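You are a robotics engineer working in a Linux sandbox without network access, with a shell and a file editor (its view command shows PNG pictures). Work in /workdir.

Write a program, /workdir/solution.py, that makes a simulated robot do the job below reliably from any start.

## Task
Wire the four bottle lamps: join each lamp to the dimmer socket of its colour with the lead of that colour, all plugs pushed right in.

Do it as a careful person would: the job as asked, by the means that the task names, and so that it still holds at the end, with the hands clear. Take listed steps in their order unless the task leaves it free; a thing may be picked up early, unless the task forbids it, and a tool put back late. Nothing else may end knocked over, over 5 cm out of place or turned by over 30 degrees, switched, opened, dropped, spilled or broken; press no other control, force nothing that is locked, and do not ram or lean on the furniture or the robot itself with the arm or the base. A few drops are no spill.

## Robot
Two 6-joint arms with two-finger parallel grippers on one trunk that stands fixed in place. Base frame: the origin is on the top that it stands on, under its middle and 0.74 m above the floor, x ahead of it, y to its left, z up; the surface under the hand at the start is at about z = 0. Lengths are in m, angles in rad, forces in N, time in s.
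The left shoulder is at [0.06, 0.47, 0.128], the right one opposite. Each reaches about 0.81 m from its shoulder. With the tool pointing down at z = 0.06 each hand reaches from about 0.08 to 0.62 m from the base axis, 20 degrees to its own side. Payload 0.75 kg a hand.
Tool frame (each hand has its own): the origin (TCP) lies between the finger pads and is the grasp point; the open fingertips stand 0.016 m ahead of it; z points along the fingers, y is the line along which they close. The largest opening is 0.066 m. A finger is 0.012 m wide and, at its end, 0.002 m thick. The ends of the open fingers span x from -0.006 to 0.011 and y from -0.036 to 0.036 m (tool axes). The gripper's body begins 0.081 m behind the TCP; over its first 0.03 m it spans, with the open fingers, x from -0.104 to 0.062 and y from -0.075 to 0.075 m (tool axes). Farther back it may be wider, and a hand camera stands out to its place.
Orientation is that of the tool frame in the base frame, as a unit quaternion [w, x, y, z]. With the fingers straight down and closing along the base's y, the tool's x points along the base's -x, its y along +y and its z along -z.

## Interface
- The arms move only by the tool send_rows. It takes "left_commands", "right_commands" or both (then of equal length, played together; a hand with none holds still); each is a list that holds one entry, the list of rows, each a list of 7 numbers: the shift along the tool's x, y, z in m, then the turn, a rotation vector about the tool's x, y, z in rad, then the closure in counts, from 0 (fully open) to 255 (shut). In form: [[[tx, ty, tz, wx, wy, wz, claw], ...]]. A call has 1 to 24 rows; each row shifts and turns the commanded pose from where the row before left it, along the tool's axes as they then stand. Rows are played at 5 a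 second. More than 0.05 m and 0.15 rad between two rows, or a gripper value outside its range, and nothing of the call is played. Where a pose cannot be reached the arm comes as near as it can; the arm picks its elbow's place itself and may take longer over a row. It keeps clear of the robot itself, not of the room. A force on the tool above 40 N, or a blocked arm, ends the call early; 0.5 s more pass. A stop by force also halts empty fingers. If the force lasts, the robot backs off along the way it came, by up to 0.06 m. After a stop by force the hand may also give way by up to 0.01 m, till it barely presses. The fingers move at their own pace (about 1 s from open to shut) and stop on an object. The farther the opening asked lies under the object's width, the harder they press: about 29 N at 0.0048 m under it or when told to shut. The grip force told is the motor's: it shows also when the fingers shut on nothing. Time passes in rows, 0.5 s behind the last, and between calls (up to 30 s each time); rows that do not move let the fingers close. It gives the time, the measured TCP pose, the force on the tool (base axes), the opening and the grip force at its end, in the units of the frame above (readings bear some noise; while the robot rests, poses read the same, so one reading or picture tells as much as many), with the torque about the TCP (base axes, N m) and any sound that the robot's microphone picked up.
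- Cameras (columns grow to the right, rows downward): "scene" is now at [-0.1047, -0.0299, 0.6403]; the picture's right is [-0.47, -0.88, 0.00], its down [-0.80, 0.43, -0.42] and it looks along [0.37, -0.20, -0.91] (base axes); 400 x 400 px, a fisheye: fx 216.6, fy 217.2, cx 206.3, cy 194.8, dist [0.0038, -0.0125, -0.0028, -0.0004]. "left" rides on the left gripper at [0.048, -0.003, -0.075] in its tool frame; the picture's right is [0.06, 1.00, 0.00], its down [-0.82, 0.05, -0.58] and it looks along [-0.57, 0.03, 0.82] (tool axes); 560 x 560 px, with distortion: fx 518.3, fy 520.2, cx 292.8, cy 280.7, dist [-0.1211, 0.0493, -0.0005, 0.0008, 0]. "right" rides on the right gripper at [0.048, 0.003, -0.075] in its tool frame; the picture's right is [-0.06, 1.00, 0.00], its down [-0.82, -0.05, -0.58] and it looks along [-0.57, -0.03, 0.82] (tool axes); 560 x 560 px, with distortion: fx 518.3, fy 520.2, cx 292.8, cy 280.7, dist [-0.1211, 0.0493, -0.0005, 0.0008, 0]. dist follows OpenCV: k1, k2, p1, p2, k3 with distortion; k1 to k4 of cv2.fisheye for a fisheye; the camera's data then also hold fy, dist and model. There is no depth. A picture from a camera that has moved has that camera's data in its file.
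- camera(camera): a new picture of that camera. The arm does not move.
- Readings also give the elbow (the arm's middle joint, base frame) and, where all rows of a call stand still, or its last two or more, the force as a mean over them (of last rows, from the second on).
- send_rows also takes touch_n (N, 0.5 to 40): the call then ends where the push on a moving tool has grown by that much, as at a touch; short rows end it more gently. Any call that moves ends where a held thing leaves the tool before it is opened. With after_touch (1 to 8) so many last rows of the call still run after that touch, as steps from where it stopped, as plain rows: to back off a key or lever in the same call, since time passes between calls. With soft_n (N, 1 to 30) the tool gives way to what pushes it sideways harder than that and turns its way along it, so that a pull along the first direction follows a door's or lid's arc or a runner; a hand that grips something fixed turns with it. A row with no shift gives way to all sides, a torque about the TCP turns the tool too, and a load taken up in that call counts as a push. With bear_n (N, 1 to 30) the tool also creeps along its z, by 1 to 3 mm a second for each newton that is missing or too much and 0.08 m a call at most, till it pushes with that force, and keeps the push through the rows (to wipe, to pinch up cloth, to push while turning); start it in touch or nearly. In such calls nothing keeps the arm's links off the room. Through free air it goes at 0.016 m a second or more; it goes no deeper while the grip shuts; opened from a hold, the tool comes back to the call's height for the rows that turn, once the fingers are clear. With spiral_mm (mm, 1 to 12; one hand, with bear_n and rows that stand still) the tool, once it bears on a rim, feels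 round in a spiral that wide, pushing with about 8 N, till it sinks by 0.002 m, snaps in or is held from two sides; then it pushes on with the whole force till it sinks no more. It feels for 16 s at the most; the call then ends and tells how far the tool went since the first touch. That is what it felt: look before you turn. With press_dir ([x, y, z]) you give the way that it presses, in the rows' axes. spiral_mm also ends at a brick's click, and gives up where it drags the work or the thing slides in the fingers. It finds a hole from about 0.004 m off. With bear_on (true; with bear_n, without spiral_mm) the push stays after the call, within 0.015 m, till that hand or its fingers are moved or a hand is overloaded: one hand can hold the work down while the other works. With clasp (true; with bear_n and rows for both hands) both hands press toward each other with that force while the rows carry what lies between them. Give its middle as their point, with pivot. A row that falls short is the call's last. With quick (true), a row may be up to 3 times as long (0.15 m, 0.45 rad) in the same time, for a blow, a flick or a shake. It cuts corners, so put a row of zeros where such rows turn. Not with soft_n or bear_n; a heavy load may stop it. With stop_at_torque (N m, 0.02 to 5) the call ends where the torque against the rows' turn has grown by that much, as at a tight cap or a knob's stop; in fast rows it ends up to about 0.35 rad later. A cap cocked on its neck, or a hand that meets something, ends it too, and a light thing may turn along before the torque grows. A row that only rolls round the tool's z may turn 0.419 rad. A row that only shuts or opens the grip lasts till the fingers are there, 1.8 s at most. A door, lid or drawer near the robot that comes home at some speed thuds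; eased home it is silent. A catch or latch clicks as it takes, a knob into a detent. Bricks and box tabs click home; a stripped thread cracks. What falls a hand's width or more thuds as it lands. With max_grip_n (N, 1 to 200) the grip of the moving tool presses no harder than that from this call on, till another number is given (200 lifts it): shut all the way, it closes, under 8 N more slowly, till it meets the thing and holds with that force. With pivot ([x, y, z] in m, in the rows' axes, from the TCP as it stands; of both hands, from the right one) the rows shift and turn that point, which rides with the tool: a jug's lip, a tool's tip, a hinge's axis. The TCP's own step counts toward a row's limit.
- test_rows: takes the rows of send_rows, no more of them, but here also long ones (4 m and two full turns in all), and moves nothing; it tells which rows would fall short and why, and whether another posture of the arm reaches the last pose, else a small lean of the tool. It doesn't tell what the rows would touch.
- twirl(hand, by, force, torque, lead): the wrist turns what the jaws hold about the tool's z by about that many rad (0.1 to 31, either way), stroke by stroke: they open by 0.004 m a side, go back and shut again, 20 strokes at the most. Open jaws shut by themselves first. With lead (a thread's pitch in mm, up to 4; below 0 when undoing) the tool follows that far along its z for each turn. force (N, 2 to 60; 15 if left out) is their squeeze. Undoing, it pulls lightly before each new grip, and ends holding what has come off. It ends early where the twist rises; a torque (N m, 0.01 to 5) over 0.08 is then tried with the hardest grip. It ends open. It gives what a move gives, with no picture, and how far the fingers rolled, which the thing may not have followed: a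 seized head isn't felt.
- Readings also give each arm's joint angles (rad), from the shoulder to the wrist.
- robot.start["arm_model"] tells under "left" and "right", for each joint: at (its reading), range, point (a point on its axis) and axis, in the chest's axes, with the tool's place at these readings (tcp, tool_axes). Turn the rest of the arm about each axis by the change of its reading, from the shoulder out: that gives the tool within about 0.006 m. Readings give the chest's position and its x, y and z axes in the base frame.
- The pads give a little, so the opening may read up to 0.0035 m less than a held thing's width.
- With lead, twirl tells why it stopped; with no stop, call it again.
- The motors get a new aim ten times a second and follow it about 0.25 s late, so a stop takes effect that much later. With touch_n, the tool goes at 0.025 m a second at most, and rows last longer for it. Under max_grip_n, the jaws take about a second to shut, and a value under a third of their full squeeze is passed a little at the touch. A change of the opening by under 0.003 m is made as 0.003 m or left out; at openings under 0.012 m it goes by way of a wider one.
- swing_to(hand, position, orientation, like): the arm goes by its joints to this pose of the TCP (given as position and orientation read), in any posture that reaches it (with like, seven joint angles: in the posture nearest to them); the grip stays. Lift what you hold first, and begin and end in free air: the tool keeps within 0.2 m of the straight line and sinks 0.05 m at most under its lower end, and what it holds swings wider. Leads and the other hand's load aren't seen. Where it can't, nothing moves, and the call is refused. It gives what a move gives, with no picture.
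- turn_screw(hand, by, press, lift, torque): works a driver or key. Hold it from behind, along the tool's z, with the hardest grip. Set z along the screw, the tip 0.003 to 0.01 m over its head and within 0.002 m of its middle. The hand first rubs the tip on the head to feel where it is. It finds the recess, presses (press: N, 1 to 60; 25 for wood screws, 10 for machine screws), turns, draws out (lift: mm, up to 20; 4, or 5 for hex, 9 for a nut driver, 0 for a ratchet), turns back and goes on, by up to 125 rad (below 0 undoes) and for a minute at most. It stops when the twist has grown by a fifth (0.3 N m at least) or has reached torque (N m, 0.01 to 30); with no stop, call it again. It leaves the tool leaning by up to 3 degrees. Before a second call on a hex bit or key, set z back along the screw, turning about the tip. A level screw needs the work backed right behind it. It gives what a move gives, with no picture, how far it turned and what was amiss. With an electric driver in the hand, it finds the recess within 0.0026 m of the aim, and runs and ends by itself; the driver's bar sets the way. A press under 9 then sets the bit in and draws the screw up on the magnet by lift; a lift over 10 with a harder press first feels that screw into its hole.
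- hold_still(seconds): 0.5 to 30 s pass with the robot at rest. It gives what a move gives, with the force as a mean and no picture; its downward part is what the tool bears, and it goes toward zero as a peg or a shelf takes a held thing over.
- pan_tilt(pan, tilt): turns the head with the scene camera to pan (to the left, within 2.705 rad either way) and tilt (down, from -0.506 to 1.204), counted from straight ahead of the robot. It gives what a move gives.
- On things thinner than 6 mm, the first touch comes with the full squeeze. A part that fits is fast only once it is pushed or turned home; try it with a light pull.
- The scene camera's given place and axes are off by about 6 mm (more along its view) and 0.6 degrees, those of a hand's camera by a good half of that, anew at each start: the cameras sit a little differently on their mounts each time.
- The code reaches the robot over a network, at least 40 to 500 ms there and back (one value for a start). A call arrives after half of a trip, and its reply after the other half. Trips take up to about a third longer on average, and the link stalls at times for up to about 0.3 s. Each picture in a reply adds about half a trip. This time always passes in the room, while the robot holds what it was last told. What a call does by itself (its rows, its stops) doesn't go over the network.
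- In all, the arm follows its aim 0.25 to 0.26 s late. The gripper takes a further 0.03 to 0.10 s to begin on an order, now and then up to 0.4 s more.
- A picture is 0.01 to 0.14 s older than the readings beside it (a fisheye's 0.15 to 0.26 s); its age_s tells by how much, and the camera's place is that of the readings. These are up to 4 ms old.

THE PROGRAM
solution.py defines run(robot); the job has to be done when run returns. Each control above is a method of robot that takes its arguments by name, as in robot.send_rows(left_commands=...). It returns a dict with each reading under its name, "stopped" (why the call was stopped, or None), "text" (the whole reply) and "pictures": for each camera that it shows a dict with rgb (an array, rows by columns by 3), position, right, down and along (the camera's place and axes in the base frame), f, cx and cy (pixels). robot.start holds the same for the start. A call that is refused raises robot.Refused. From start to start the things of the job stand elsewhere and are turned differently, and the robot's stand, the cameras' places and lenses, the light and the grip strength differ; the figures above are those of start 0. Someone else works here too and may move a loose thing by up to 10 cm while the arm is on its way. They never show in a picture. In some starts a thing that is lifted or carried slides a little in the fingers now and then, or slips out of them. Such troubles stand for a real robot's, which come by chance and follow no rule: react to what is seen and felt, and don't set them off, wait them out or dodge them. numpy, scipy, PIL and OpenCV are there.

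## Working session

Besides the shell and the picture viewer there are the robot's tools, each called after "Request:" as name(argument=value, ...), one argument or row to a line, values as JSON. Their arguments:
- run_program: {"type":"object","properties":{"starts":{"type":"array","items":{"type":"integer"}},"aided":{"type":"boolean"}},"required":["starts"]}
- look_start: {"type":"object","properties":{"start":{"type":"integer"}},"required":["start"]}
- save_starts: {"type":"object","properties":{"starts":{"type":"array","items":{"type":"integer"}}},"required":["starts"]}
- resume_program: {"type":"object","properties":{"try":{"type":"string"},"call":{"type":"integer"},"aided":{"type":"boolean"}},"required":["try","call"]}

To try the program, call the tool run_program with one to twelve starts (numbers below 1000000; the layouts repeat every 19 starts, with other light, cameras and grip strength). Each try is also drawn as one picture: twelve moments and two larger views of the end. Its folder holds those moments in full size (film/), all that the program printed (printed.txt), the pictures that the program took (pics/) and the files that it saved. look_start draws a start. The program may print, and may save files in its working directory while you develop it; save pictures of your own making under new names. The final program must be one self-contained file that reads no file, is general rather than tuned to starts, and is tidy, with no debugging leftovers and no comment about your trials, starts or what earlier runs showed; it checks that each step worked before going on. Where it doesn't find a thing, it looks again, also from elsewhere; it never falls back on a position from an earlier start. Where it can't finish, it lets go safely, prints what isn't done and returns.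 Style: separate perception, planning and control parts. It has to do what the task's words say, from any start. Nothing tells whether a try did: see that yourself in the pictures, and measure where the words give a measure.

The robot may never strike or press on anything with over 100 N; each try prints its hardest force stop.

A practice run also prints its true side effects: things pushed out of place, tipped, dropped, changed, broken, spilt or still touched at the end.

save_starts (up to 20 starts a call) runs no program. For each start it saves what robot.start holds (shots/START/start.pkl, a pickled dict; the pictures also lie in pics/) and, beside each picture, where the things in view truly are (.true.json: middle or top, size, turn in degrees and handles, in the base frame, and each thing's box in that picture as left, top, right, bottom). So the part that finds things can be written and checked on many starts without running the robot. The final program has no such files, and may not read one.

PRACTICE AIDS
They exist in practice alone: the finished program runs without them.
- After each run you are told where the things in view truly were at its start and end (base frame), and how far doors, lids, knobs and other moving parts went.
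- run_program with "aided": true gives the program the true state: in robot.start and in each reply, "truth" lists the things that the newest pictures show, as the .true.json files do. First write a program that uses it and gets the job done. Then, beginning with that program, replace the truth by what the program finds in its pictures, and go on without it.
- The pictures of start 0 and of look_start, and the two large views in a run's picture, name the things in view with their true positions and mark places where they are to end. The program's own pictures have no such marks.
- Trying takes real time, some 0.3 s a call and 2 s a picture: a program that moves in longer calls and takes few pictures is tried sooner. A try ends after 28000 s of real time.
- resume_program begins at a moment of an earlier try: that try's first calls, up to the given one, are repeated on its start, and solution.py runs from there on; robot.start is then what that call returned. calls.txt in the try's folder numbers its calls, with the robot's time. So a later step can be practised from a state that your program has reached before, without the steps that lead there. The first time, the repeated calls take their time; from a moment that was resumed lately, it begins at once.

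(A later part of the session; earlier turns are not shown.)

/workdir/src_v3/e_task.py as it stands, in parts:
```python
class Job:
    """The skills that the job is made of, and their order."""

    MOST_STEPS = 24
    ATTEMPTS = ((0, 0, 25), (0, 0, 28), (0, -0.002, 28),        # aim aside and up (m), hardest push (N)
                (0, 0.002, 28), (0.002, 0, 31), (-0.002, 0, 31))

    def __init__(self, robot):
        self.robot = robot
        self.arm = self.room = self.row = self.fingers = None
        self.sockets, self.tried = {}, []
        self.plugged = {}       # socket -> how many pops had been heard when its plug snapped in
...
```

```bash
cd /workdir && cat src/c_planning.py
```

```text
# --------------------------------------------------------------------------
# Planning
# --------------------------------------------------------------------------

WAIST_LIMIT = 1.32          # beyond this turn the arm meets the robot's own frame
ELBOW_RANGE = (0.35, 2.98)  # neither stretched nor folded onto itself
WRIST_BEND = 0.14           # a straighter wrist would whirl the forearm round
ELBOW_RADIUS = 0.045
PAD = np.array([0.002, 0.0, 0.012])     # where the fingers hold a plug
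PIN_TIP = np.array([PLUG_HALF + PIN_LENGTH, 0.0, 0.0])
HOVER = 0.025               # height over a grip at which the hand looks again
RELEASE = 0.022             # opening that lets go of a plug in its socket
CARRY = 0.05                # height at which a plug passes over the others


def box_points(x, y, z, step=0.014):
    grids = [np.linspace(lo, hi, int(np.ceil((hi - lo) / step)) + 1) for lo, hi in (x, y, z)]
    points = np.stack(np.meshgrid(*grids, indexing="ij"), -1)
    shell = np.ones(points.shape[:3], bool)
    shell[1:-1, 1:-1, 1:-1] = False
    return points[shell]


HAND_BODY = np.vstack([
    box_points((-0.03, 0.03), (-0.075, 0.075), (-0.111, -0.081)),      # finger rail
    box_points((0.03, 0.062), (-0.025, 0.025), (-0.111, -0.075)),      # camera
    box_points((-0.104, -0.03), (-0.023, 0.023), (-0.14, -0.092)),     # bracket
    box_points((-0.115, -0.104), (-0.023, 0.023), (-0.14, -0.115)),
    box_points((-0.04, 0.04), (-0.04, 0.04), (-0.24, -0.125), 0.027)])  # wrist


def finger_points(opening, held=None):
    """Points on both fingers, which are wedges, and on a plug that they hold."""
    points = []
    for back in (0.0, 0.005, 0.01, 0.017, 0.025, 0.035, 0.048, 0.062, 0.078):
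        for x in np.linspace(-0.003 - 0.25 * back, 0.007 + 0.2 * back, 3):
            for y in (0.0, 0.002 + 0.42 * back):
                points += [(x, side * (opening / 2 + y), TIP_CORNER[2] - back) for side in (-1, 1)]
    if held is not None:
        points += list(apply(held, box_points((0, PIN_TIP[0]), (-0.004, 0.004), (-0.004, 0.004))))
    return np.array(points)


def gripping(frame, tilt, flip=False):
    """The tool's pose for taking the plug or cord that has this frame, with
    the fingertips as deep as the table lets them go."""
    dip = -np.arcsin(frame[2, 0])
    yaw = yaw_of(frame[:3, 0])
    tool = tool_pose((0, 0, 0), yaw + np.pi * flip, tilt + (dip if flip else -dip))
    tips = apply(tool, [(-0.003, 0, TIP_CORNER[2]), (TIP_CORNER[0], 0, TIP_CORNER[2])])
    height = max(frame[2, 3] - PLUG_RADIUS, 0) + 0.0003 - tips[:, 2].min()
    return shifted(tool, np.r_[frame[:2, 3] - apply(tool, PAD)[:2], height])


def presenting(socket, held, gap, dip=0.0, rise=0.0):
    """The tool's pose that has the held plug's pin so far before a socket."""
    return socket @ level((-gap, 0, rise), 0, dip) @ pose(place=-PIN_TIP) @ np.linalg.inv(held)


def inspecting(socket, held):
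    """Before a socket, dipped so that the plug shows against the table."""
    return presenting(socket, held, 0.045, np.radians(18), 0.004)


class Room:
    """What the hand has to keep clear of."""

    BOTTLE = ([0.0, 0.145, 0.19, 0.21], [0.032, 0.032, 0.016, 0.016])   # heights, radii
    ROW_HEIGHT = 0.066

    def __init__(self, row, foot, doubt=0.0):
        self.row, self.foot, self.doubt = row, foot, doubt
        self.seated = []
        self.table, self.clutter = None, []

    def update(self, table, seated):
        """Small strange things count as low, wide ones as walls."""
        self.table, self.seated = table, seated
        clutter = table.clutter & (np.linalg.norm((table.places - self.foot)[..., :2], axis=2) > FOOT[0] + 0.02)
        parts = ndimage.label(clutter)[0]
        wide = (np.bincount(parts.ravel()) * table.CELL ** 2 > 0.007)[parts]
        self.clutter = [(table.distances(clutter & ~wide), 0.065), (table.distances(clutter & wide), 0.3)]

    def clearance(self, points):
        """Distance of each point from the nearest thing, but for the table."""
        row = self.row
        x, y, z = within(row.frame, points).T
        outside = np.array([-x, np.maximum(row.ends[0] - y, y - row.ends[1]), z - self.ROW_HEIGHT])
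        gaps = [np.linalg.norm(np.maximum(outside, 0), axis=0) + np.minimum(outside.max(0), 0)]
        radial = np.hypot(x[:, None] - row.bottles[:, 0], y[:, None] - row.bottles[:, 1]).min(1)
        gaps.append(np.maximum(radial - np.interp(z, *self.BOTTLE), z - self.BOTTLE[0][-1]))
        for frame in self.seated:
            along, side, up = within(frame, points).T
            behind = np.maximum(-2 * PLUG_HALF - along, 0)
            gaps.append(np.linalg.norm([behind, side, up], axis=0) - PLUG_RADIUS)
        for distances, height in self.clutter:
            gaps.append(np.maximum(distances[self.table.cells(points)] - 0.005, z - height))
        foot = np.maximum(np.linalg.norm((points - self.foot)[:, :2], axis=1) - FOOT[0], z - FOOT[1])
        return np.minimum(np.min(gaps, 0) - self.doubt, foot + 0.008)

    def gap(self, tool, fingers):
        """The room that the hand has to spare."""
        body = apply(tool, HAND_BODY)
        return min(body[:, 2].min() - 0.011, self.clearance(body).min() - 0.005,
                   self.clearance(apply(tool, fingers)).min())

    def admits(self, tool, fingers, margin=0.004):
        return self.gap(tool, fingers) > margin


def steps(start, goal, shift, turn):
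    """Poses on the straight way from start to goal, at most so far apart."""
    gap = difference(goal, start)
    count = int(np.ceil(max(np.linalg.norm(gap[:3]) / shift, np.linalg.norm(gap[3:]) / turn, 1e-6)))
    return [between(start, goal, (k + 1) / count) for k in range(count)]


def leeway(body, q):
    """How far each joint is from the nearer end of its useful range.  The
    shoulder's ends where the elbow would swing out to the wall."""
    chain = body.chain
    low, high = chain.low + 0.04, chain.high - 0.04
    low[[0, 2, 4]] = -WAIST_LIMIT, ELBOW_RANGE[0], WRIST_BEND
    high[[0, 2]] = WAIST_LIMIT, ELBOW_RANGE[1]
    spare = np.minimum(q - low, high - q)
    to_wall = (chain.side_room - ELBOW_RADIUS) / chain.upper_arm[2] - chain.outward * np.sin(q[..., :2]).prod(-1)
    spare[..., 1] = np.minimum(spare[..., 1], to_wall)
    return spare


def in_reach(body, poses):
    """Whether the arm takes all these poses with ease."""
    return bool((leeway(body, body.posture(poses)) > [0.015, 0.02, 0.02, 0.1, 0.12, 0.1]).all())


def trace(body, q, poses, spare=0.0):
    """Joint angles for each pose in turn, or None if the arm can't follow
    with that much to spare."""
    path = body.posture(poses)
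    smooth = np.abs(np.diff(np.vstack([q, path]), axis=0)) < 0.7
    roomy = leeway(body, path) > np.minimum(spare, leeway(body, q) - 0.002)
    return list(path) if (smooth & roomy).all() else None


def passable(body, room, q, corners, fingers):
    """The joint angles at the end of a free way through these poses, or None.
    A way that begins too near to something may not come nearer."""
    start = body.tool(q)
    poses = [p for a, b in zip([start] + corners, corners) for p in steps(a, b, 0.02, 0.11)]
    path = trace(body, q, poses, 0.01)
    if path is None:
        return None
    widest = room.gap(start, fingers)
    for tool in poses:
        gap = room.gap(tool, fingers)
        if gap < min(0.004, widest - 0.003):
            return None
        widest = max(widest, gap)
    return path[-1] if gap > 0.002 else None


def route(body, room, q, goal, fingers):
    """A free way to the goal with the fewest corners: these and the joint
    angles at its end.  None if there is none."""
    row, start = room.row, body.tool(q)
    corners = [shifted(tool, up * UP - away * row.inward) for tool in (goal, start)
               for away, up in ((0.0, 0.04), (0.04, 0.04), (0.08, 0.06), (0.0, max(0.2 - tool[2, 3], 0.02)))]
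    sides = np.linspace(*within(row.frame, [start[:3, 3], goal[:3, 3]])[:, 1], 5)
    corners += [tool_pose(apply(row.frame, (-0.135 - room.doubt, side, 0.12)), row.yaw, 0.0) for side in sides]
    ways = [([], q)]
    while ways:
        way, at = ways.pop(0)
        end = passable(body, room, at, [goal], fingers)
        if end is not None:
            return way + [goal], end
        ends = [passable(body, room, at, [corner], fingers) for corner in corners]
        ways += [(way + [corner], end) for corner, end in zip(corners, ends) if end is not None]
        corners = [corner for corner, end in zip(corners, ends) if end is None]
    return None


def viewpoints(body, room, target, distance, tilts, turn=0, roll=0):
    """Tool poses from which the camera looks at the target, the best first
    (angles in degrees)."""
    options = [(abs(extra) / 15 + rank, turn + extra, tilt)
               for extra in range(-60, 61, 15) for rank, tilt in enumerate(tilts)]
    fingers = finger_points(FULL_OPENING)
    for _, yaw, tilt in sorted(options):
        tool = tool_pose((0, 0, 0), room.row.yaw + np.radians(yaw), np.radians(tilt), np.radians(roll))
        tool = shifted(tool, target - apply(tool @ body.mount, (0, 0, distance)))
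        if tool[2, 3] > 0.06 and room.admits(tool, fingers, 0.015) and in_reach(body, [tool]):
            yield tool


def approach(body, room, place, held):
    """The frame of the socket at this place, rolled about its axis so that the
    hand can push the held plug in; None if no roll will do."""
    for roll in np.radians([0, 12, -12, 24, -24]):
        socket = level(place, room.row.yaw) @ motion([0, 0, 0, roll, 0, 0])
        poses = [inspecting(socket, held)] + [presenting(socket, held, gap) for gap in (0.02, -0.012)]
        if in_reach(body, poses) and room.admits(poses[-1], finger_points(RELEASE), 0.001):
            return socket
    return None


def hanging(first, second):
    """Points along the cord between two plugs, as a smooth curve of its length."""
    t = np.linspace(0, 1, 60)[:, None]
    blend = t * t * (3 - 2 * t)
    chord = (1 - blend) * first[:3, 3] + blend * second[:3, 3]
    bulge = -3 * t * (1 - t) * ((1 - t) * first[:3, 0] + t * second[:3, 0])
    curves = chord + np.arange(0.02, 0.3, 0.01)[:, None, None] * bulge
    lengths = np.linalg.norm(np.diff(curves, axis=1), axis=2).sum(1)
    return curves[np.abs(lengths - CORD_LENGTH - 2 * PLUG_HALF).argmin()]


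@dataclass(eq=False)
class End:
    """An end of a lead that has yet to go in; plug is None where the plug is hidden."""
    colour: str
    frame: np.ndarray
    plug: Plug
    socket: tuple = None

    @property
    def place(self):
        return self.frame[:3, 3]


@dataclass
class Grip:
    end: End
    frame: np.ndarray       # of the plug or the cord, x toward the pin
    run: float              # from the plug along the cord; 0 on the plug
    offset: np.ndarray      # of the fingers from that frame
    opening: float
    tilt: float
    flip: bool
    cost: float

    @property
    def tool(self):
        return gripping(self.frame @ self.offset, self.tilt, self.flip)

    def held(self, tool):
        """The frame in the tool's axes once the closing fingers have drawn it into line."""
        frame = np.linalg.inv(tool) @ self.frame @ pose(self.offset[:3, :3])
        frame[1, 3] = 0.0
        return frame @ pose(place=(0.0015, 0, -0.0005))     # closing squeezes it forward a little


@dataclass
class Step:
    """Take a grip, then plug in or, given a way, lay the lead down at its end."""
    grip: Grip
    way: list = None


class Planner:
    """Chooses the next step: a plug that can go in as it lies, else a move
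    that brings one to a free place within reach.  tried lists the grips that
    put no plug in."""

    MOVE_COST = 2.0
    TILTS = {40: 0.0, 30: 0.0, 20: 0.1, 47: 0.4}        # degrees: cost
    MOVE_TILTS = {15: 0.0, 30: 0.02, 0: 0.04, 42: 0.06, -15: 0.08}
    TURNS = {0: 0.0, 12: 0.1, -12: 0.1, 24: 0.3, -24: 0.3}
    SLIDES = {-0.002: 0.0, -0.007: 0.12, 0.003: 0.2}    # along the plug: cost

    def __init__(self, body, q, room, sockets, plugged, plugs, tried):
        self.body, self.q, self.room = body, q, room
        self.table, self.row = room.table, room.row
        self.sockets, self.plugged, self.tried = sockets, plugged, tried
        self.ends = [end for colour in COLOURS for end in self.loose_ends(colour, plugs[colour])]

    def anchors(self, colour):
        """The frames of the lead's plugs that are in."""
        return [self.row.seated(self.sockets[name]) for name in self.plugged if name[0] == colour]

    def loose_ends(self, colour, plugs):
        """The lead's loose ends, each paired with the empty socket on its own side."""
        empty = [name for name in self.sockets if name[0] == colour and name not in self.plugged]
        ends = [End(colour, plug.frame, plug) for plug in plugs]
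        known = [end.frame for end in ends] + self.anchors(colour) or [self.table.some_cord(colour)]
        while len(ends) < len(empty) and known[-1] is not None:
            known.append(self.table.far_end(colour, known[-1]))
            if known[-1] is not None:
                ends.append(End(colour, known[-1] @ pose(place=(0.02, 0, 0)), None))
        side = self.row.frame[:3, 1]
        ends.sort(key=lambda end: end.place @ side)
        for end, name in zip(ends, sorted(empty, key=lambda name: self.sockets[name] @ side)):
            end.socket = name
        return ends

    def tries_at(self, place):
        return sum(np.linalg.norm((place - grip.frame[:3, 3])[:2]) < 0.015 for grip in self.tried)

    def at_row(self, place):
        return within(self.row.frame, place)[0] > -0.045

    def next_step(self):
        """Ends at the row or by an arch come early, as each plug that goes
        in leaves less room for them."""
        table, trouble = self.table, self.troubles()
        tries = Counter(grip.end.socket for grip in self.tried)
        grips = [grip for grip in map(self.plugging_grip, self.ends) if grip]
        clear = {grip.end: grip for grip in grips
                 if not table.overhung(grip.end.colour, grip.frame) or tries[grip.end.socket] % 4 == 3}

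        def cost(end):
            urgent = self.at_row(end.place) or table.near_arch(end.frame, 0.024)
            if end in clear:
                own = trouble[end] + clear[end].cost
            else:
                own = min(trouble.values()) + (0 if urgent else self.MOVE_COST + (end.plug is None))
            return own - 0.6 * urgent + 0.4 * max(tries[end.socket] - 1, 0)

        for end in sorted(self.ends, key=cost):
            step = Step(clear[end]) if end in clear else self.move(end)
            if step:
                return step
        return Step(grips[0]) if grips else None

    # ---- the order

    def troubles(self):
        """For each end, the trouble to be expected if it goes in next and the
        others follow in their best order: cords that come to lie over loose
        plugs, and leads that are drawn out from under loose ones."""
        covering = {colour: self.table.covering(colour) for colour in COLOURS}

        @lru_cache(None)
        def hindrance(end, colour, done):
            loose = [other.frame for other in self.ends if other.colour == colour and other not in done]
            frames = self.anchors(colour) + [self.row.seated(self.sockets[other.socket]) for other in done] + loose
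            cord = hanging(*frames) if done and len(frames) == 2 else self.table.places[self.table.leads[colour]]
            gap = np.linalg.norm((cord - end.place)[:, :2], axis=1).min(initial=1.0)
            drawn_along = bool(loose) and colour in covering[end.colour]
            return np.clip((0.032 - gap) / 0.02, 0, 1) + 0.3 * drawn_along + 0.05 * (len(loose) == 1)

        def crossing(end, other):
            socket = self.sockets[end.socket]
            beside = (other.place - socket) @ unit(self.sockets[other.socket] - socket)
            return np.clip((0.03 - beside) / 0.02, 0, 1)

        @lru_cache(None)
        def trouble(end, done):
            now = sum(hindrance(end, colour, frozenset(other for other in done if other.colour == colour))
                      for colour in COLOURS if colour != end.colour)
            done |= {end}
            rest = [other for other in self.ends if other not in done]
            now += sum(crossing(end, other) for other in rest if other.colour == end.colour)
            return now + min((trouble(other, done) for other in rest), default=0.0)

        return {end: trouble(end, frozenset()) for end in self.ends}

    # ---- grips

    def grips(self, end, frame, run, tilts, flips):
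        """Grips on a plug or a cord whose fingertips land on bare table, or at
        least beside it; the best first."""
        found = []
        slides = {0.0: 0.0} if run else self.SLIDES
        for slide, turn in product(slides, self.TURNS):
            offset = level((slide, 0, 0), np.radians(turn))
            radius = (CORD_RADIUS if run else PLUG_RADIUS) + 0.009 * abs(offset[1, 0])
            spare = self.table.free_beside(end.colour, frame @ offset, radius) - radius
            if spare.min() < (0.003 if run else -0.002):
                continue
            right, left = radius + np.clip(spare - 0.003, 0.0015, 0.007)
            offset = offset @ pose(place=(0, (left - right) / 2, 0))
            cost = slides[slide] + self.TURNS[turn] + np.maximum(0.006 - spare, 0).sum() / 0.01
            found += [Grip(end, frame, run, offset, left + right, np.radians(tilt), flip, cost + tilts[tilt])
                      for tilt, flip in product(tilts, flips)]
        return sorted(found, key=lambda grip: grip.cost)

    def feasible(self, grip):
        tool = grip.tool
        return (in_reach(self.body, [shifted(tool, rise * UP) for rise in (0.0, HOVER, CARRY)])
                and self.room.admits(tool, finger_points(grip.opening)))

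    def goes_in(self, grip):
        place = self.sockets[grip.end.socket]
        return approach(self.body, self.room, place, grip.held(grip.tool)) is not None

    def reach(self, grip):
        """The joint angles once the grip is taken, or None if there is no way to it."""
        tool, fingers = grip.tool, finger_points(grip.opening)
        found = route(self.body, self.room, self.q, shifted(tool, CARRY * UP), fingers)
        return found and passable(self.body, self.room, found[1], [tool], fingers)

    def plugging_grip(self, end):
        """The best grip with which the plug can go straight in, or None."""
        if not end.plug or self.tries_at(end.place) > 1:
            return None
        grips = self.grips(end, end.frame, 0.0, self.TILTS, [False])
        good = (grip for grip in grips if self.feasible(grip) and self.goes_in(grip))
        return next((grip for grip in islice(good, 4) if self.reach(grip) is not None), None)

    # ---- moves

    def holds(self, end, line):
        """Frames by which an end can be moved and their runs, from its plug along the cord."""
        table, found = self.table, []
        if end.plug and self.tries_at(end.place) < 3:
            found.append((end.frame, 0.0))
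        own = table.places[table.leads[end.colour]]
        for k in range(4 if end.plug else 5, min(len(line) - 1, 25)):
            frame = cord_among(own, line[k], yaw_of(line[k - 1] - line[k + 1]))
            if frame is not None and not self.tries_at(line[k]):
                found.append((frame, k * LINK))
        return [(frame, run) for frame, run in found if not table.overhung(end.colour, frame)]

    def room_for(self, end, line):
        """A function that gives the cost of having the end's plug lie in a frame."""
        table = self.table
        staying = table.leads[end.colour] & (table.distances(table.drawn([line[:20]])) > 0.01) | table.arches
        room = table.distances(table.others[end.colour] | table.clutter | ~table.seen)
        room = np.minimum(room, table.distances(staying) + 0.006)
        plug = np.c_[np.linspace(-0.035, 0.025, 7), np.zeros((7, 2))]

        def cost(frame):
            place = frame[:3, 3]
            free = min(room[table.cells(apply(frame, plug))].min(), 0.03)
            cramped = max(within(self.row.frame, place)[0] + 0.06, 0)
            astray = np.linalg.norm(place - self.sockets[end.socket])
            return 0.4 * astray + 4 * cramped - 8 * free + 0.1 * self.tries_at(place)

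        return cost

    def spots(self, end, lying_cost):
        """Frames on free table from which the plug can go in however it turns, the best first."""
        scored = []
        for x, y, turn in product(np.arange(-0.07, -0.21, -0.02), np.arange(*self.row.ends, 0.01), (0, -0.5, 0.5)):
            frame = self.row.frame @ level((x, y, PLUG_RADIUS), turn)
            far = np.linalg.norm(frame[:3, 3] - end.place)
            twist = abs(wrap(yaw_of(frame[:3, 0]) - yaw_of(end.frame[:3, 0])))
            if far > 0.03:
                scored.append((lying_cost(frame) + far + 0.02 * twist, frame))

        def usable(frame):
            grips = (Grip(end, frame, 0.0, level((0, 0, 0), np.radians(turn)), 0.026, np.radians(tilt), False, 0.0)
                     for turn in self.TURNS for tilt in self.TILTS)
            return any(self.feasible(grip) and self.goes_in(grip) for grip in grips)

        found = []
        for _, frame in sorted(scored, key=lambda entry: entry[0])[:300]:
            if len(found) < 8 and all(np.linalg.norm(frame[:3, 3] - other[:3, 3]) > 0.015 for other in found):
                if all(usable(frame @ level((-0.01, 0, 0), turn)) for turn in (-0.4, 0.4)):
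                    found.append(frame)
        return found

    def slack(self, end, run, places):
        """Whether the cord reaches from a plug that is in to these places."""
        far = [np.linalg.norm(places - apply(anchor, (-0.04, 0, 0)), axis=-1) for anchor in self.anchors(end.colour)]
        return np.max([np.zeros(np.shape(places)[:-1])] + far, 0) < CORD_LENGTH - 0.03 - run

    def layings(self, grip, spots):
        """Ways for a hand that holds the plug, or the cord close behind it, to
        lay it on a spot.  A plug that is hemmed in is first drawn back along its cord."""
        lift = (0.025 if grip.run else CARRY) * UP
        hemmed_in = grip.run and (self.at_row(grip.end.place) or self.table.overhung(grip.end.colour, grip.end.frame))
        back = shifted(grip.tool, 0.004 * UP - 0.05 * heading(yaw_of(grip.frame[:3, 0])))
        start = [back, shifted(back, lift)] if hemmed_in else [shifted(grip.tool, lift)]
        for spot, ease in product(spots, (0.0, 0.3) if grip.run else (0.0,)):
            laid = spot @ pose(place=(-grip.run, 0, 0))
            down = shifted(gripping(laid, grip.tilt - ease, grip.flip), 0.002 * UP)
            way = start + [shifted(down, lift + min(grip.run, 0.02) * laid[:3, 0]), down]
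            pads = np.array([apply(tool, PAD) for tool in way])
            if self.slack(grip.end, grip.run, pads).all() and not (grip.run and self.over_arch(pads)):
                yield way

    def over_arch(self, places):
        """Whether a way through these places crosses a plugged cord where it stands high."""
        return self.table.arches[self.table.cells(np.linspace(places[:-1], places[1:], 100))].any()

    def tugs(self, end, holds, lying_cost):
        """Pulls that draw the cord taut and its plug to a freer place, the best
        first: the run of the hold, and the shift."""
        shifts = np.vstack([far * heading(np.radians(np.arange(0, 360, 20))) for far in np.arange(0.03, 0.16, 0.015)])
        scored = []
        for frame, run in holds:
            goals = frame[:3, 3] + shifts
            useful = self.slack(end, run, goals) & (np.linalg.norm(end.place - goals, axis=1) > run + 0.015)
            for goal in goals[useful & self.table.seen[self.table.cells(goals)]]:
                shift, lying = goal - frame[:3, 3], level(goal, yaw_of(end.place - goal)) @ pose(place=(run, 0, 0))
                if not self.over_arch(frame[:3, 3] + [[0, 0, 0], 1.2 * shift]):
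                    scored.append((lying_cost(lying) + 0.3 * np.linalg.norm(shift) + 0.3 * run, run, shift))
        return [(run, shift) for _, run, shift in sorted(scored, key=lambda entry: entry[0])]

    def move(self, end):
        """Lay the end on a good spot; where no hold is near enough to its plug
        for that, tug at the cord."""
        line = self.table.cord_from(end.colour, end.frame)
        holds, lying_cost = self.holds(end, line), self.room_for(end, line)
        frames = {run: frame for frame, run in holds}

        @lru_cache(None)
        def reached(run):
            grips = filter(self.feasible, self.grips(end, frames[run], run, self.MOVE_TILTS, [False, True]))
            return [(grip, q) for grip in islice(grips, 5) for q in [self.reach(grip)] if q is not None]

        def works(grip, q, way):
            return (in_reach(self.body, way)
                    and passable(self.body, self.room, q, way, finger_points(grip.opening)) is not None)

        spots = self.spots(end, lying_cost)
        for run in (run for run in frames if run < 0.065):
            for grip, q in reached(run):
                for way in self.layings(grip, spots):
                    if works(grip, q, way):
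                        return Step(grip, way)
        cord_holds = [(frame, run) for frame, run in holds if run]
        for run, shift in self.tugs(end, cord_holds, lying_cost)[:400]:
            for grip, q in reached(run):
                way = [shifted(grip.tool, step) for step in (0.014 * UP, shift + 0.014 * UP, shift + 0.004 * UP)]
                if works(grip, q, way):
                    return Step(grip, way)
        return None
```

```bash
cd /workdir && ls runs/ | tail -20; ls runs/016_start24 runs/016_start24/film; cat runs/016_start24/trace.txt | cut -c1-200 | sed -n 1,90p
```

```text
013_start6
013_start7
013_start9
014_start12
014_start13
014_start9
015_start13
015_start14
015_start15
015_start16
015_start17
015_start18
016_start19
016_start20
016_start21
016_start22
016_start23
016_start24
016_start25
016_start26
runs/016_start24:
calls.txt
film
film.png
log.pkl
pics
printed.txt
solution.py
trace.txt

runs/016_start24/film:
00_0s.png
01_21s.png
02_60s.png
03_87s.png
04_109s.png
05_141s.png
06_199s.png
07_249s.png
08_309s.png
09_386s.png
10_529s.png
11_598s.png
[61] cal [ 0.   -0.25  0.13  1.38  2.63 -1.37] [-0.7  0.8  4.1] [ 0.25 -0.16 -0.  ]
  sockets gl -0.1,-225.0 bd 0.2,-54.4 bl 0.1,-135.2 yd 0.2,53.6 gd 0.3,-18.4 yl 0.0,134.8 pl -0.0,225.4 pd 0.6,17.6
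[79] sockets 0  []
[79] ends pd(297,-134,-3) pl(302,-38,-3) yd(317,-191,-10) yl(334,-97,-10) gl(327,-497,-25) gd(367,-411,-25) bl(367,-324,2) bd(363,-228,2) under:
  STEP blue lamp plug run 0.00 open 26 tilt 40 flip 0 cost 0.00 turn 0 [-2.  0.] [ 366.8 -324.3]
  [84] refind [-1.6  0.6  0.4] dip 1
  [88] took w 10.3 f 33 fz 8 miss [ 0.1  0.5 -0.5]
  [93] held [-0.1 -0.3  0.3] [-1.2 -0.6] q0.79
  [103] push OK roll 0 [-2.  -0.2  0.4] -> [10.2  0.7  1.3] 9 12 16 15 19
[124] sockets 1 b:-0.3 []
[124] ends pd(297,-134,-3) pl(302,-38,-3) yd(317,-191,-10) yl(334,-97,-11) gl(327,-497,-25) gd(367,-411,-25) bd(363,-228,3) under:
  STEP blue dimmer plug run 0.00 open 26 tilt 40 flip 0 cost 0.00 turn 0 [-2.  0.] [ 363.2 -227.7]
  [129] refind [-1.6  0.4  0.7] dip 1
  [132] took w 10.5 f 33 fz 6 miss [ 0.6 -1.6 -0.5]
  [137] held [-0.2 -0.3  0.2] [-0.8 -0.3] q0.81
  [149] push OK roll 0 [-0.6  0.9 -0.3] -> [10.3  0.3  1.4] 8 8 12 15 21 23
[170] sockets 2 b:-0.2 b:-0.4 []
[170] ends pd(297,-134,-3) pl(302,-37,-3) yd(317,-192,-10) yl(334,-97,-10) gl(327,-497,-25) gd(368,-411,-25) under:
  STEP green dimmer plug run 0.00 open 26 tilt 40 flip 0 cost 0.00 turn 0 [-2.  0.] [ 367.6 -410.8]
  [175] refind [-1.4  0.2  0.2] dip 1
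  [178] took w 10.3 f 33 fz 8 miss [ 0.1 -0.4 -0.2]
  [184] held [-0.1 -0.2  0. ] [-1.2  0.6] q0.79
  [194] push OK roll 0 [-2.2  0.1 -0. ] -> [10.1  0.9  0.4] 11 10 13 19 14
[215] sockets 3 b:-0.2 b:-0.4 g:0.7 []
[215] ends pd(297,-134,-3) pl(302,-38,-3) yd(317,-192,-10) yl(334,-97,-10) gl(320,-471,-60) under:
  STEP green lamp plug run 0.00 open 26 tilt 40 flip 0 cost 0.00 turn 0 [-2.  0.] [ 320.  -470.6]
  [220] refind [-0.4 -0.5 -0.1] dip 1
  [224] took w 10.5 f 32 fz 3 miss [-0.1  0.3 -0.8]
  [230] held [ 0.1 -0.3  0.4] [-4.1  0.1] q0.79
  [242] push OK roll 24 [-2.2  0.7 -0.8] -> [12.7 -0.2  1.9] 9 9 14 18 22 32
[262] sockets 4 g:-0.7 b:0.6 b:0.2 g:0.4 []
[262] ends pd(297,-134,-3) pl(302,-38,-3) yd(317,-191,-10) yl(335,-97,-10) under:
  STEP pink dimmer plug run 0.00 open 26 tilt 40 flip 0 cost 0.00 turn 0 [-2.  0.] [ 297.2 -134. ]
  [267] refind [-1.6 -0.5  0.8] dip 1
  [271] took w 10.5 f 33 fz 6 miss [ 0.4 -0.2 -0.7]
  [276] held [ 0.4 -0.3  0.2] [-1.5  0.2] q0.77
  [286] push OK roll 0 [-2.1  0.1  0.4] -> [9.6 0.5 0.5] 9 9 12 17 14
[307] sockets 5 g:-1.0 b:0.1 b:0.2 g:0.9 p:1.7 []
[307] ends pl(306,-37,27) yd(337,-191,?) yl(334,-97,-11) under: yd
  STEP yellow dimmer MOVE run 0.09 open 18 tilt 15 flip 0 cost 0.00 turn 0 [0. 0.] [ 248.  -179.6] -> [228.6 -76. ]
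  [316] took w 2.7 f 33 fz 1 miss [ 0.7 -1.1 -0.7]
[339] sockets 5 g:-1.0 b:0.1 b:0.2 g:0.9 p:2.4 []
[339] ends pl(318,-20,34) yd(294,-102,-16) yl(327,-94,-41) under:
  STEP pink lamp plug run 0.00 open 26 tilt 40 flip 0 cost 0.00 turn 0 [-2.  0.] [317.6 -20.1]
  [344] refind [-1.9  0.4  1.6] dip 2
  [347] took w 10.3 f 33 fz 6 miss [ 2.2  0.1 -0.1]
  [353] held [-0.5 -0.3  0.6] [-1.1 -0. ] q0.73
  [365] push FAIL roll 0 [-2.3  0.2  0.3] -> [ 4.2 -0.1 -2.4] 8 10 16 21 22 23 26
  [371] held [ 0.  0. -0.] [-9.   0.3] q0.79
[371] setback: the pink plug sits too badly in the fingers for its lamp
[396] sockets 5 g:-1.0 b:0.3 b:-0.1 g:1.2 p:1.7 []
[396] ends pl(321,-21,36) yd(294,-102,-14) yl(327,-94,-42) under:
  STEP pink lamp plug run 0.00 open 26 tilt 40 flip 0 cost 0.00 turn 0 [-2.  0.] [320.7 -21.4]
  [401] refind [-1.8  0.2  1.8] dip 3
  [405] took w 10.3 f 33 fz 5 miss [1.5 0.6 0.2]
  [411] held [ 0.7 -0.3  0. ] [-1.6  0.1] q0.73
  [422] push OK roll 0 [-2.  -0.6  0.8] -> [10.4 -0.2 -0.5] 7 11 13 16 23 23
[443] sockets 6 g:-0.7 b:0.3 b:0.2 g:1.2 p:1.8 p:2.2 []
[443] ends yd(294,-101,-14) yl(326,-94,-42) under:
  STEP yellow dimmer plug run 0.00 open 26 tilt 30 flip 0 cost 0.00 turn 0 [-2.  0.] [ 293.6 -101. ]
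  [448] refind [-0.5 -0.7  1.2] dip 1
  [454] took w 10.3 f 33 fz 1 miss [-0.8 -2.3 -1.5]
  [459] held [ 0.7 -0.2 -0.8] [-3.7 -0.4] q0.79
  [469] push OK roll 0 [-2.3  0.   0.1] -> [11.2  0.4 -0.4] 9 12 17 21 19
[490] sockets 7 g:-0.7 b:0.2 b:-0.1 y:0.5 g:1.2 p:1.3 p:2.1 []
[490] ends yl(343,-90,-21) under:
  STEP yellow lamp plug run 0.00 open 26 tilt 40 flip 0 cost 0.00 turn 0 [-2.  0.] [343.3 -89.9]
  [495] refind [-0.4 -0.6  0.8] dip 0
  [501] took w 10.3 f 33 fz 0 miss [-0.4 -0.8 -1.2]
  [507] held [-0.  -0.3  0.6] [-0.8 -0.3] q0.81
  [517] push OK roll 0 [-1.6 -0.5  0.4] -> [10.6  0.5  0.6] 5 8 13 18 16
[538] sockets 8 g:-1.5 b:0.3 b:-0.6 y:0.0 g:1.4 y:0.6 p:1.3 p:2.4 []
[540] All four lamps are wired to the dimmer.
cpu 61 s; sounds []
```

View /workdir/runs/016_start24/film.png

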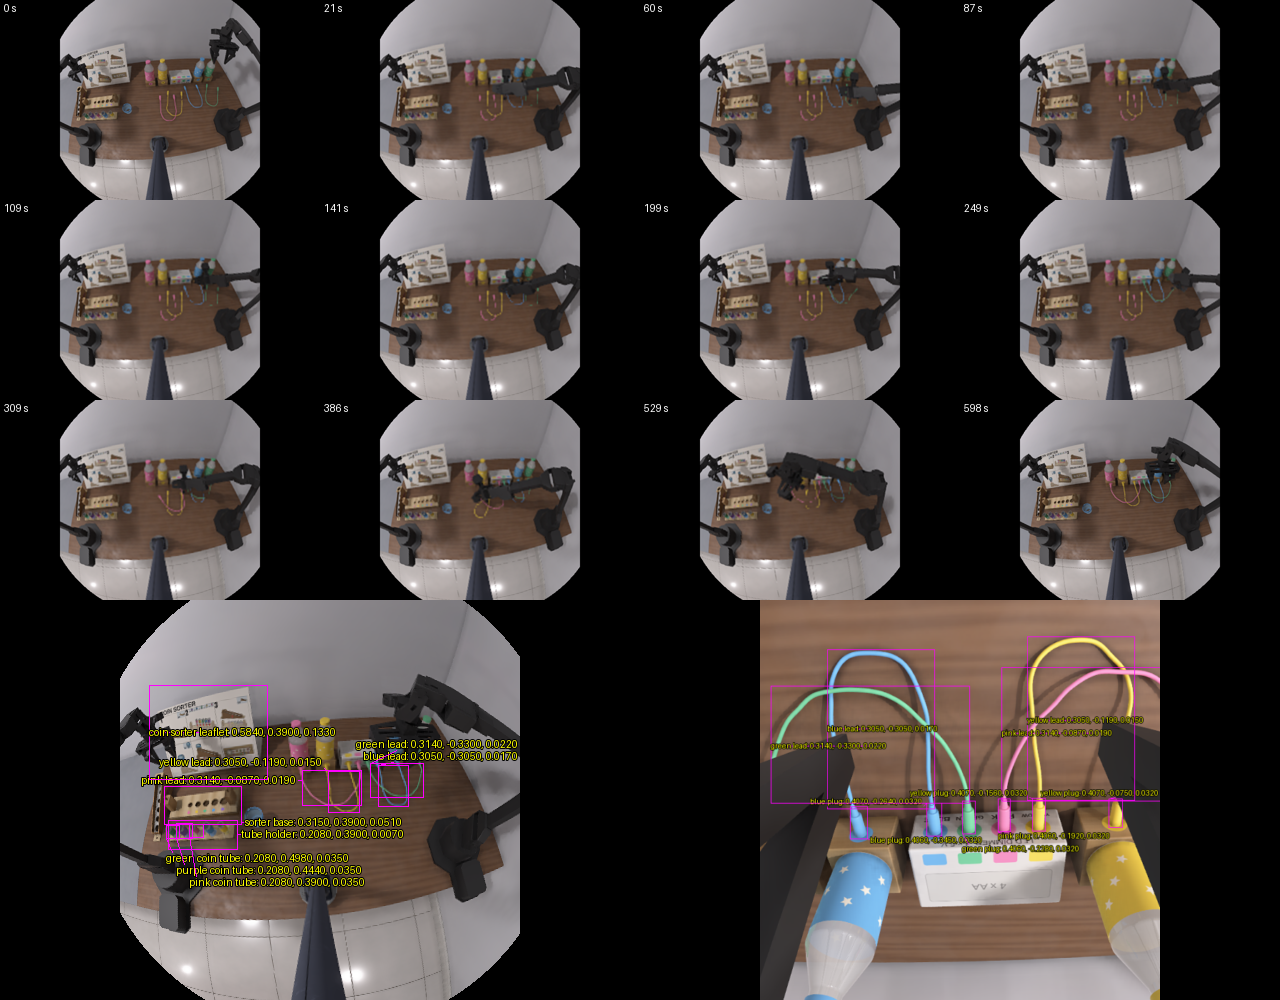

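```bash
cd /workdir && sed -i 's/MOST_STEPS = 24/MOST_STEPS = 40/' src/e_task.py && python3 build.py dev spy && cat build.py && cat src/spy.py && cat src/dev.py
```

```text
import glob,sys,os
parts=sorted(glob.glob('/workdir/src/[a-e]_*.py'))
txt=''.join(open(p).read() for p in parts)
open('/workdir/core.py','w').write(txt)
if len(sys.argv)>1:
    extra=''.join('\n'+open('/workdir/src/'+a+'.py').read() for a in sys.argv[1:] if a!='final')
    open('/workdir/solution.py','w').write(txt+extra)
import traceback as _tb
_out = []
def say(*a):
    _out.append(' '.join(str(x) for x in a))
def _wrap(owner, name, after=None, before=None):
    get = (lambda: owner[name]) if isinstance(owner, dict) else (lambda: getattr(owner, name))
    f = get()
    def g(*a, **k):
        if before: before(*a, **k)
        r = f(*a, **k)
        if after: after(r, *a, **k)
        return r
    if isinstance(owner, dict): owner[name] = g
    else: setattr(owner, name, g)
_spy = [None]
def _n(): return '[%d]' % len(_spy[0].calls)
def _mm(v): return np.round(np.array(v) * 1000, 1)
def _cal(r, job):
    e = job.arm.body.errors
    say(_n(), 'cal', np.degrees(e[:6]), _mm(e[6:9]), np.degrees(e[9:12]))
    say('  sockets', ' '.join('%s%s %.1f,%.1f' % (k[0][0], k[1][0], *(within(job.row.frame, p)[:2] * 1000)) for k, p in job.sockets.items()))
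_wrap(Job, 'calibrate', _cal)
_wrap(Calibration, 'update', lambda r, c: note('cal', errors=c.body.errors, places=dict(c.places), sightings=list(c.sightings), tips=c.fingertips, miss=r))
def _step(r, pl):
    say(_n(), 'ends', ' '.join('%s%s(%.0f,%.0f,%s)' % (e.colour[0], e.socket[1][0], *(e.place[:2] * 1000), '%.0f' % np.degrees(yaw_of(e.plug.frame[:3, 0])) if e.plug else '?') for e in pl.ends), 'under:', *[e.colour[0] + e.socket[1][0] for e in pl.ends if pl.table.overhung(e.colour, e.frame)])
    t = pl.table; im = np.where(t.seen[..., None], 70, 0).astype(np.uint8).repeat(3, 2); im[t.clutter] = 200
    for c, rgb in zip(COLOURS, ((255, 110, 170), (240, 210, 40), (60, 200, 100), (70, 150, 255))): im[t.leads[c]] = rgb
    im[t.arches] //= 2
    px = lambda p: tuple(int(v) for v in t.cells(np.array(p))[::-1])
    for e in pl.ends:
        cv2.circle(im, px(e.place), 9, (255, 255, 255) if e.plug else (255, 0, 0), 1)
    for e in pl.ends:
        if not e.plug or r and r.way and r.grip.end is e:
            for p in t.cord_from(e.colour, e.frame): cv2.circle(im, px(p), 1, (255, 255, 255), -1)
    if r:
        g = r.grip
        say('  STEP', g.end.colour, g.end.socket[1], 'MOVE' if r.way else 'plug', 'run %.2f open %.0f tilt %.0f flip %d cost %.2f turn %.0f' % (g.run, g.opening * 1000, np.degrees(g.tilt), g.flip, g.cost, np.degrees(yaw_of(g.offset[:3, 0]))), _mm(g.offset[:2, 3]), _mm(g.frame[:2, 3]), *(['->', _mm(r.way[-1][:2, 3])] if r.way else []))
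        cv2.line(im, px(apply(g.frame, (0, 0.014, 0))), px(apply(g.frame, (0, -0.014, 0))), (255, 0, 0), 2)
        if r.way:
            for a, b in zip([g.tool] + r.way, r.way): cv2.line(im, px(a[:3, 3]), px(b[:3, 3]), (255, 255, 255), 1)
    else: say('  NO STEP')
    note('map', im=cv2.imencode('.png', im[::-1, ::-1])[1], n=len(_spy[0].calls))
_wrap(Planner, 'next_step', _step)
def _refind(r, plug, view):
    say('  ' + _n(), 'refind', *([_mm(within(plug.frame, r[:3, 3])), 'dip %.0f' % (-np.degrees(np.arcsin(r[2, 0])))] if r is not None else [None]))
_wrap(globals(), 'refind_plug', _refind)
def _held(r, view, colour, expected):
    if r is None: say('  ' + _n(), 'held None'); return
    d = np.linalg.inv(expected) @ r.frame
    say('  ' + _n(), 'held', _mm(d[:3, 3]), np.degrees(Rotation.from_matrix(d[:3, :3]).as_rotvec())[1:].round(1), 'q%.2f' % r.quality)
    note('inhand', frame=r.frame, camera=view.camera, colour=colour)
_wrap(globals(), 'find_held_plug', _held)
_wrap(Job, 'take', lambda r, job, g: say('  ' + _n(), 'took w %.1f f %.0f fz %.0f miss' % (job.arm.width * 1000, _spy[0].calls[-1][2]['right_grasp_force'], job.arm.force[2]), _mm(job.arm.miss(g.tool, PAD))))
_push = []
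_wrap(Arm, 'push', lambda r, arm, goal, d, f: _push.append('%d' % (-arm.force @ d)))
def _home0(job, socket, held, most):
    _push.clear(); _push.append(_mm(within(socket, apply(job.arm.tool @ held, PIN_TIP))))
_wrap(Job, 'push_home', lambda r, job, socket, held, most: say('  ' + _n(), 'push', 'OK' if r else 'FAIL', 'roll %.0f' % np.degrees(np.arcsin(socket[2, 1])), _push[0], '->', _mm(within(socket, apply(job.arm.tool @ held, PIN_TIP))), ' '.join(_push[1:])), _home0)
_print = print
def print(*a):
    say(_n(), *a); _print(*a)
_run = run
def run(robot):
    spy = _spy[0] = Spy(robot); t0 = _time.process_time()
    try:
        _run(spy)
    except Exception:
        say(_tb.format_exc()); raise
    finally:
        say('cpu %.0f s; sounds' % (_time.process_time() - t0), [(i + 1, l[7:]) for i, c in enumerate(spy.calls) for l in c[2].get('text', '').splitlines() if l.startswith('heard') and l != 'heard: snap'])
        if type(robot).__name__ != 'Fake':
            open('trace.txt', 'w').write('\n'.join(_out) + '\n')
            _pickle.dump(dict(start=robot.start, calls=spy.calls, log=LOG), open('log.pkl', 'wb'))

_sock = []
_wrap(globals(), 'standing_out', lambda r, v, c, seated: _sock.append('%s:%.1f' % (c[0], 1000 * r)) if r is not None else None)
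_wrap(Job, 'check_sockets', lambda r, job, v: say(_n(), 'sockets', len(job.plugged), ' '.join(_sock), list(r)), lambda job, v: _sock.clear())
_wrap(Arm, 'read', lambda r, arm, reply: [say(_n(), 'ARM', l[:100]) for l in reply['text'].splitlines() if _spy[0] and ('leant' in l or l.startswith('stopped'))])
_wrap(Job, 'draw_out', None, lambda job, name: say('  DRAW OUT', name))
import pickle as _pickle, time as _time
np.set_printoptions(precision=2, suppress=True, linewidth=200)
LOG = []
def note(tag, **kw):
    LOG.append(dict(tag=tag, **kw))
class Spy:
    def __init__(s, robot):
        s._r = robot; s.start = robot.start; s.Refused = robot.Refused; s.calls = []
    def __getattr__(s, name):
        f = getattr(s._r, name)
        def g(**kw):
            r = f(**kw)
            c = dict(r)
            if c.get('pictures'):
                c['pictures'] = {k: {a: (cv2.imencode('.png', b)[1] if a == 'rgb' else b) for a, b in p.items()} for k, p in c['pictures'].items()}
            s.calls.append((name, kw, c)); note('call', n=len(s.calls), name=name)
            return r
        return g
def spied(fn):
    def run(robot):
        spy = Spy(robot)
        try:
            fn(spy)
        finally:
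            _pickle.dump(dict(start=robot.start, calls=spy.calls, log=LOG), open('log.pkl', 'wb'))
    return run
```

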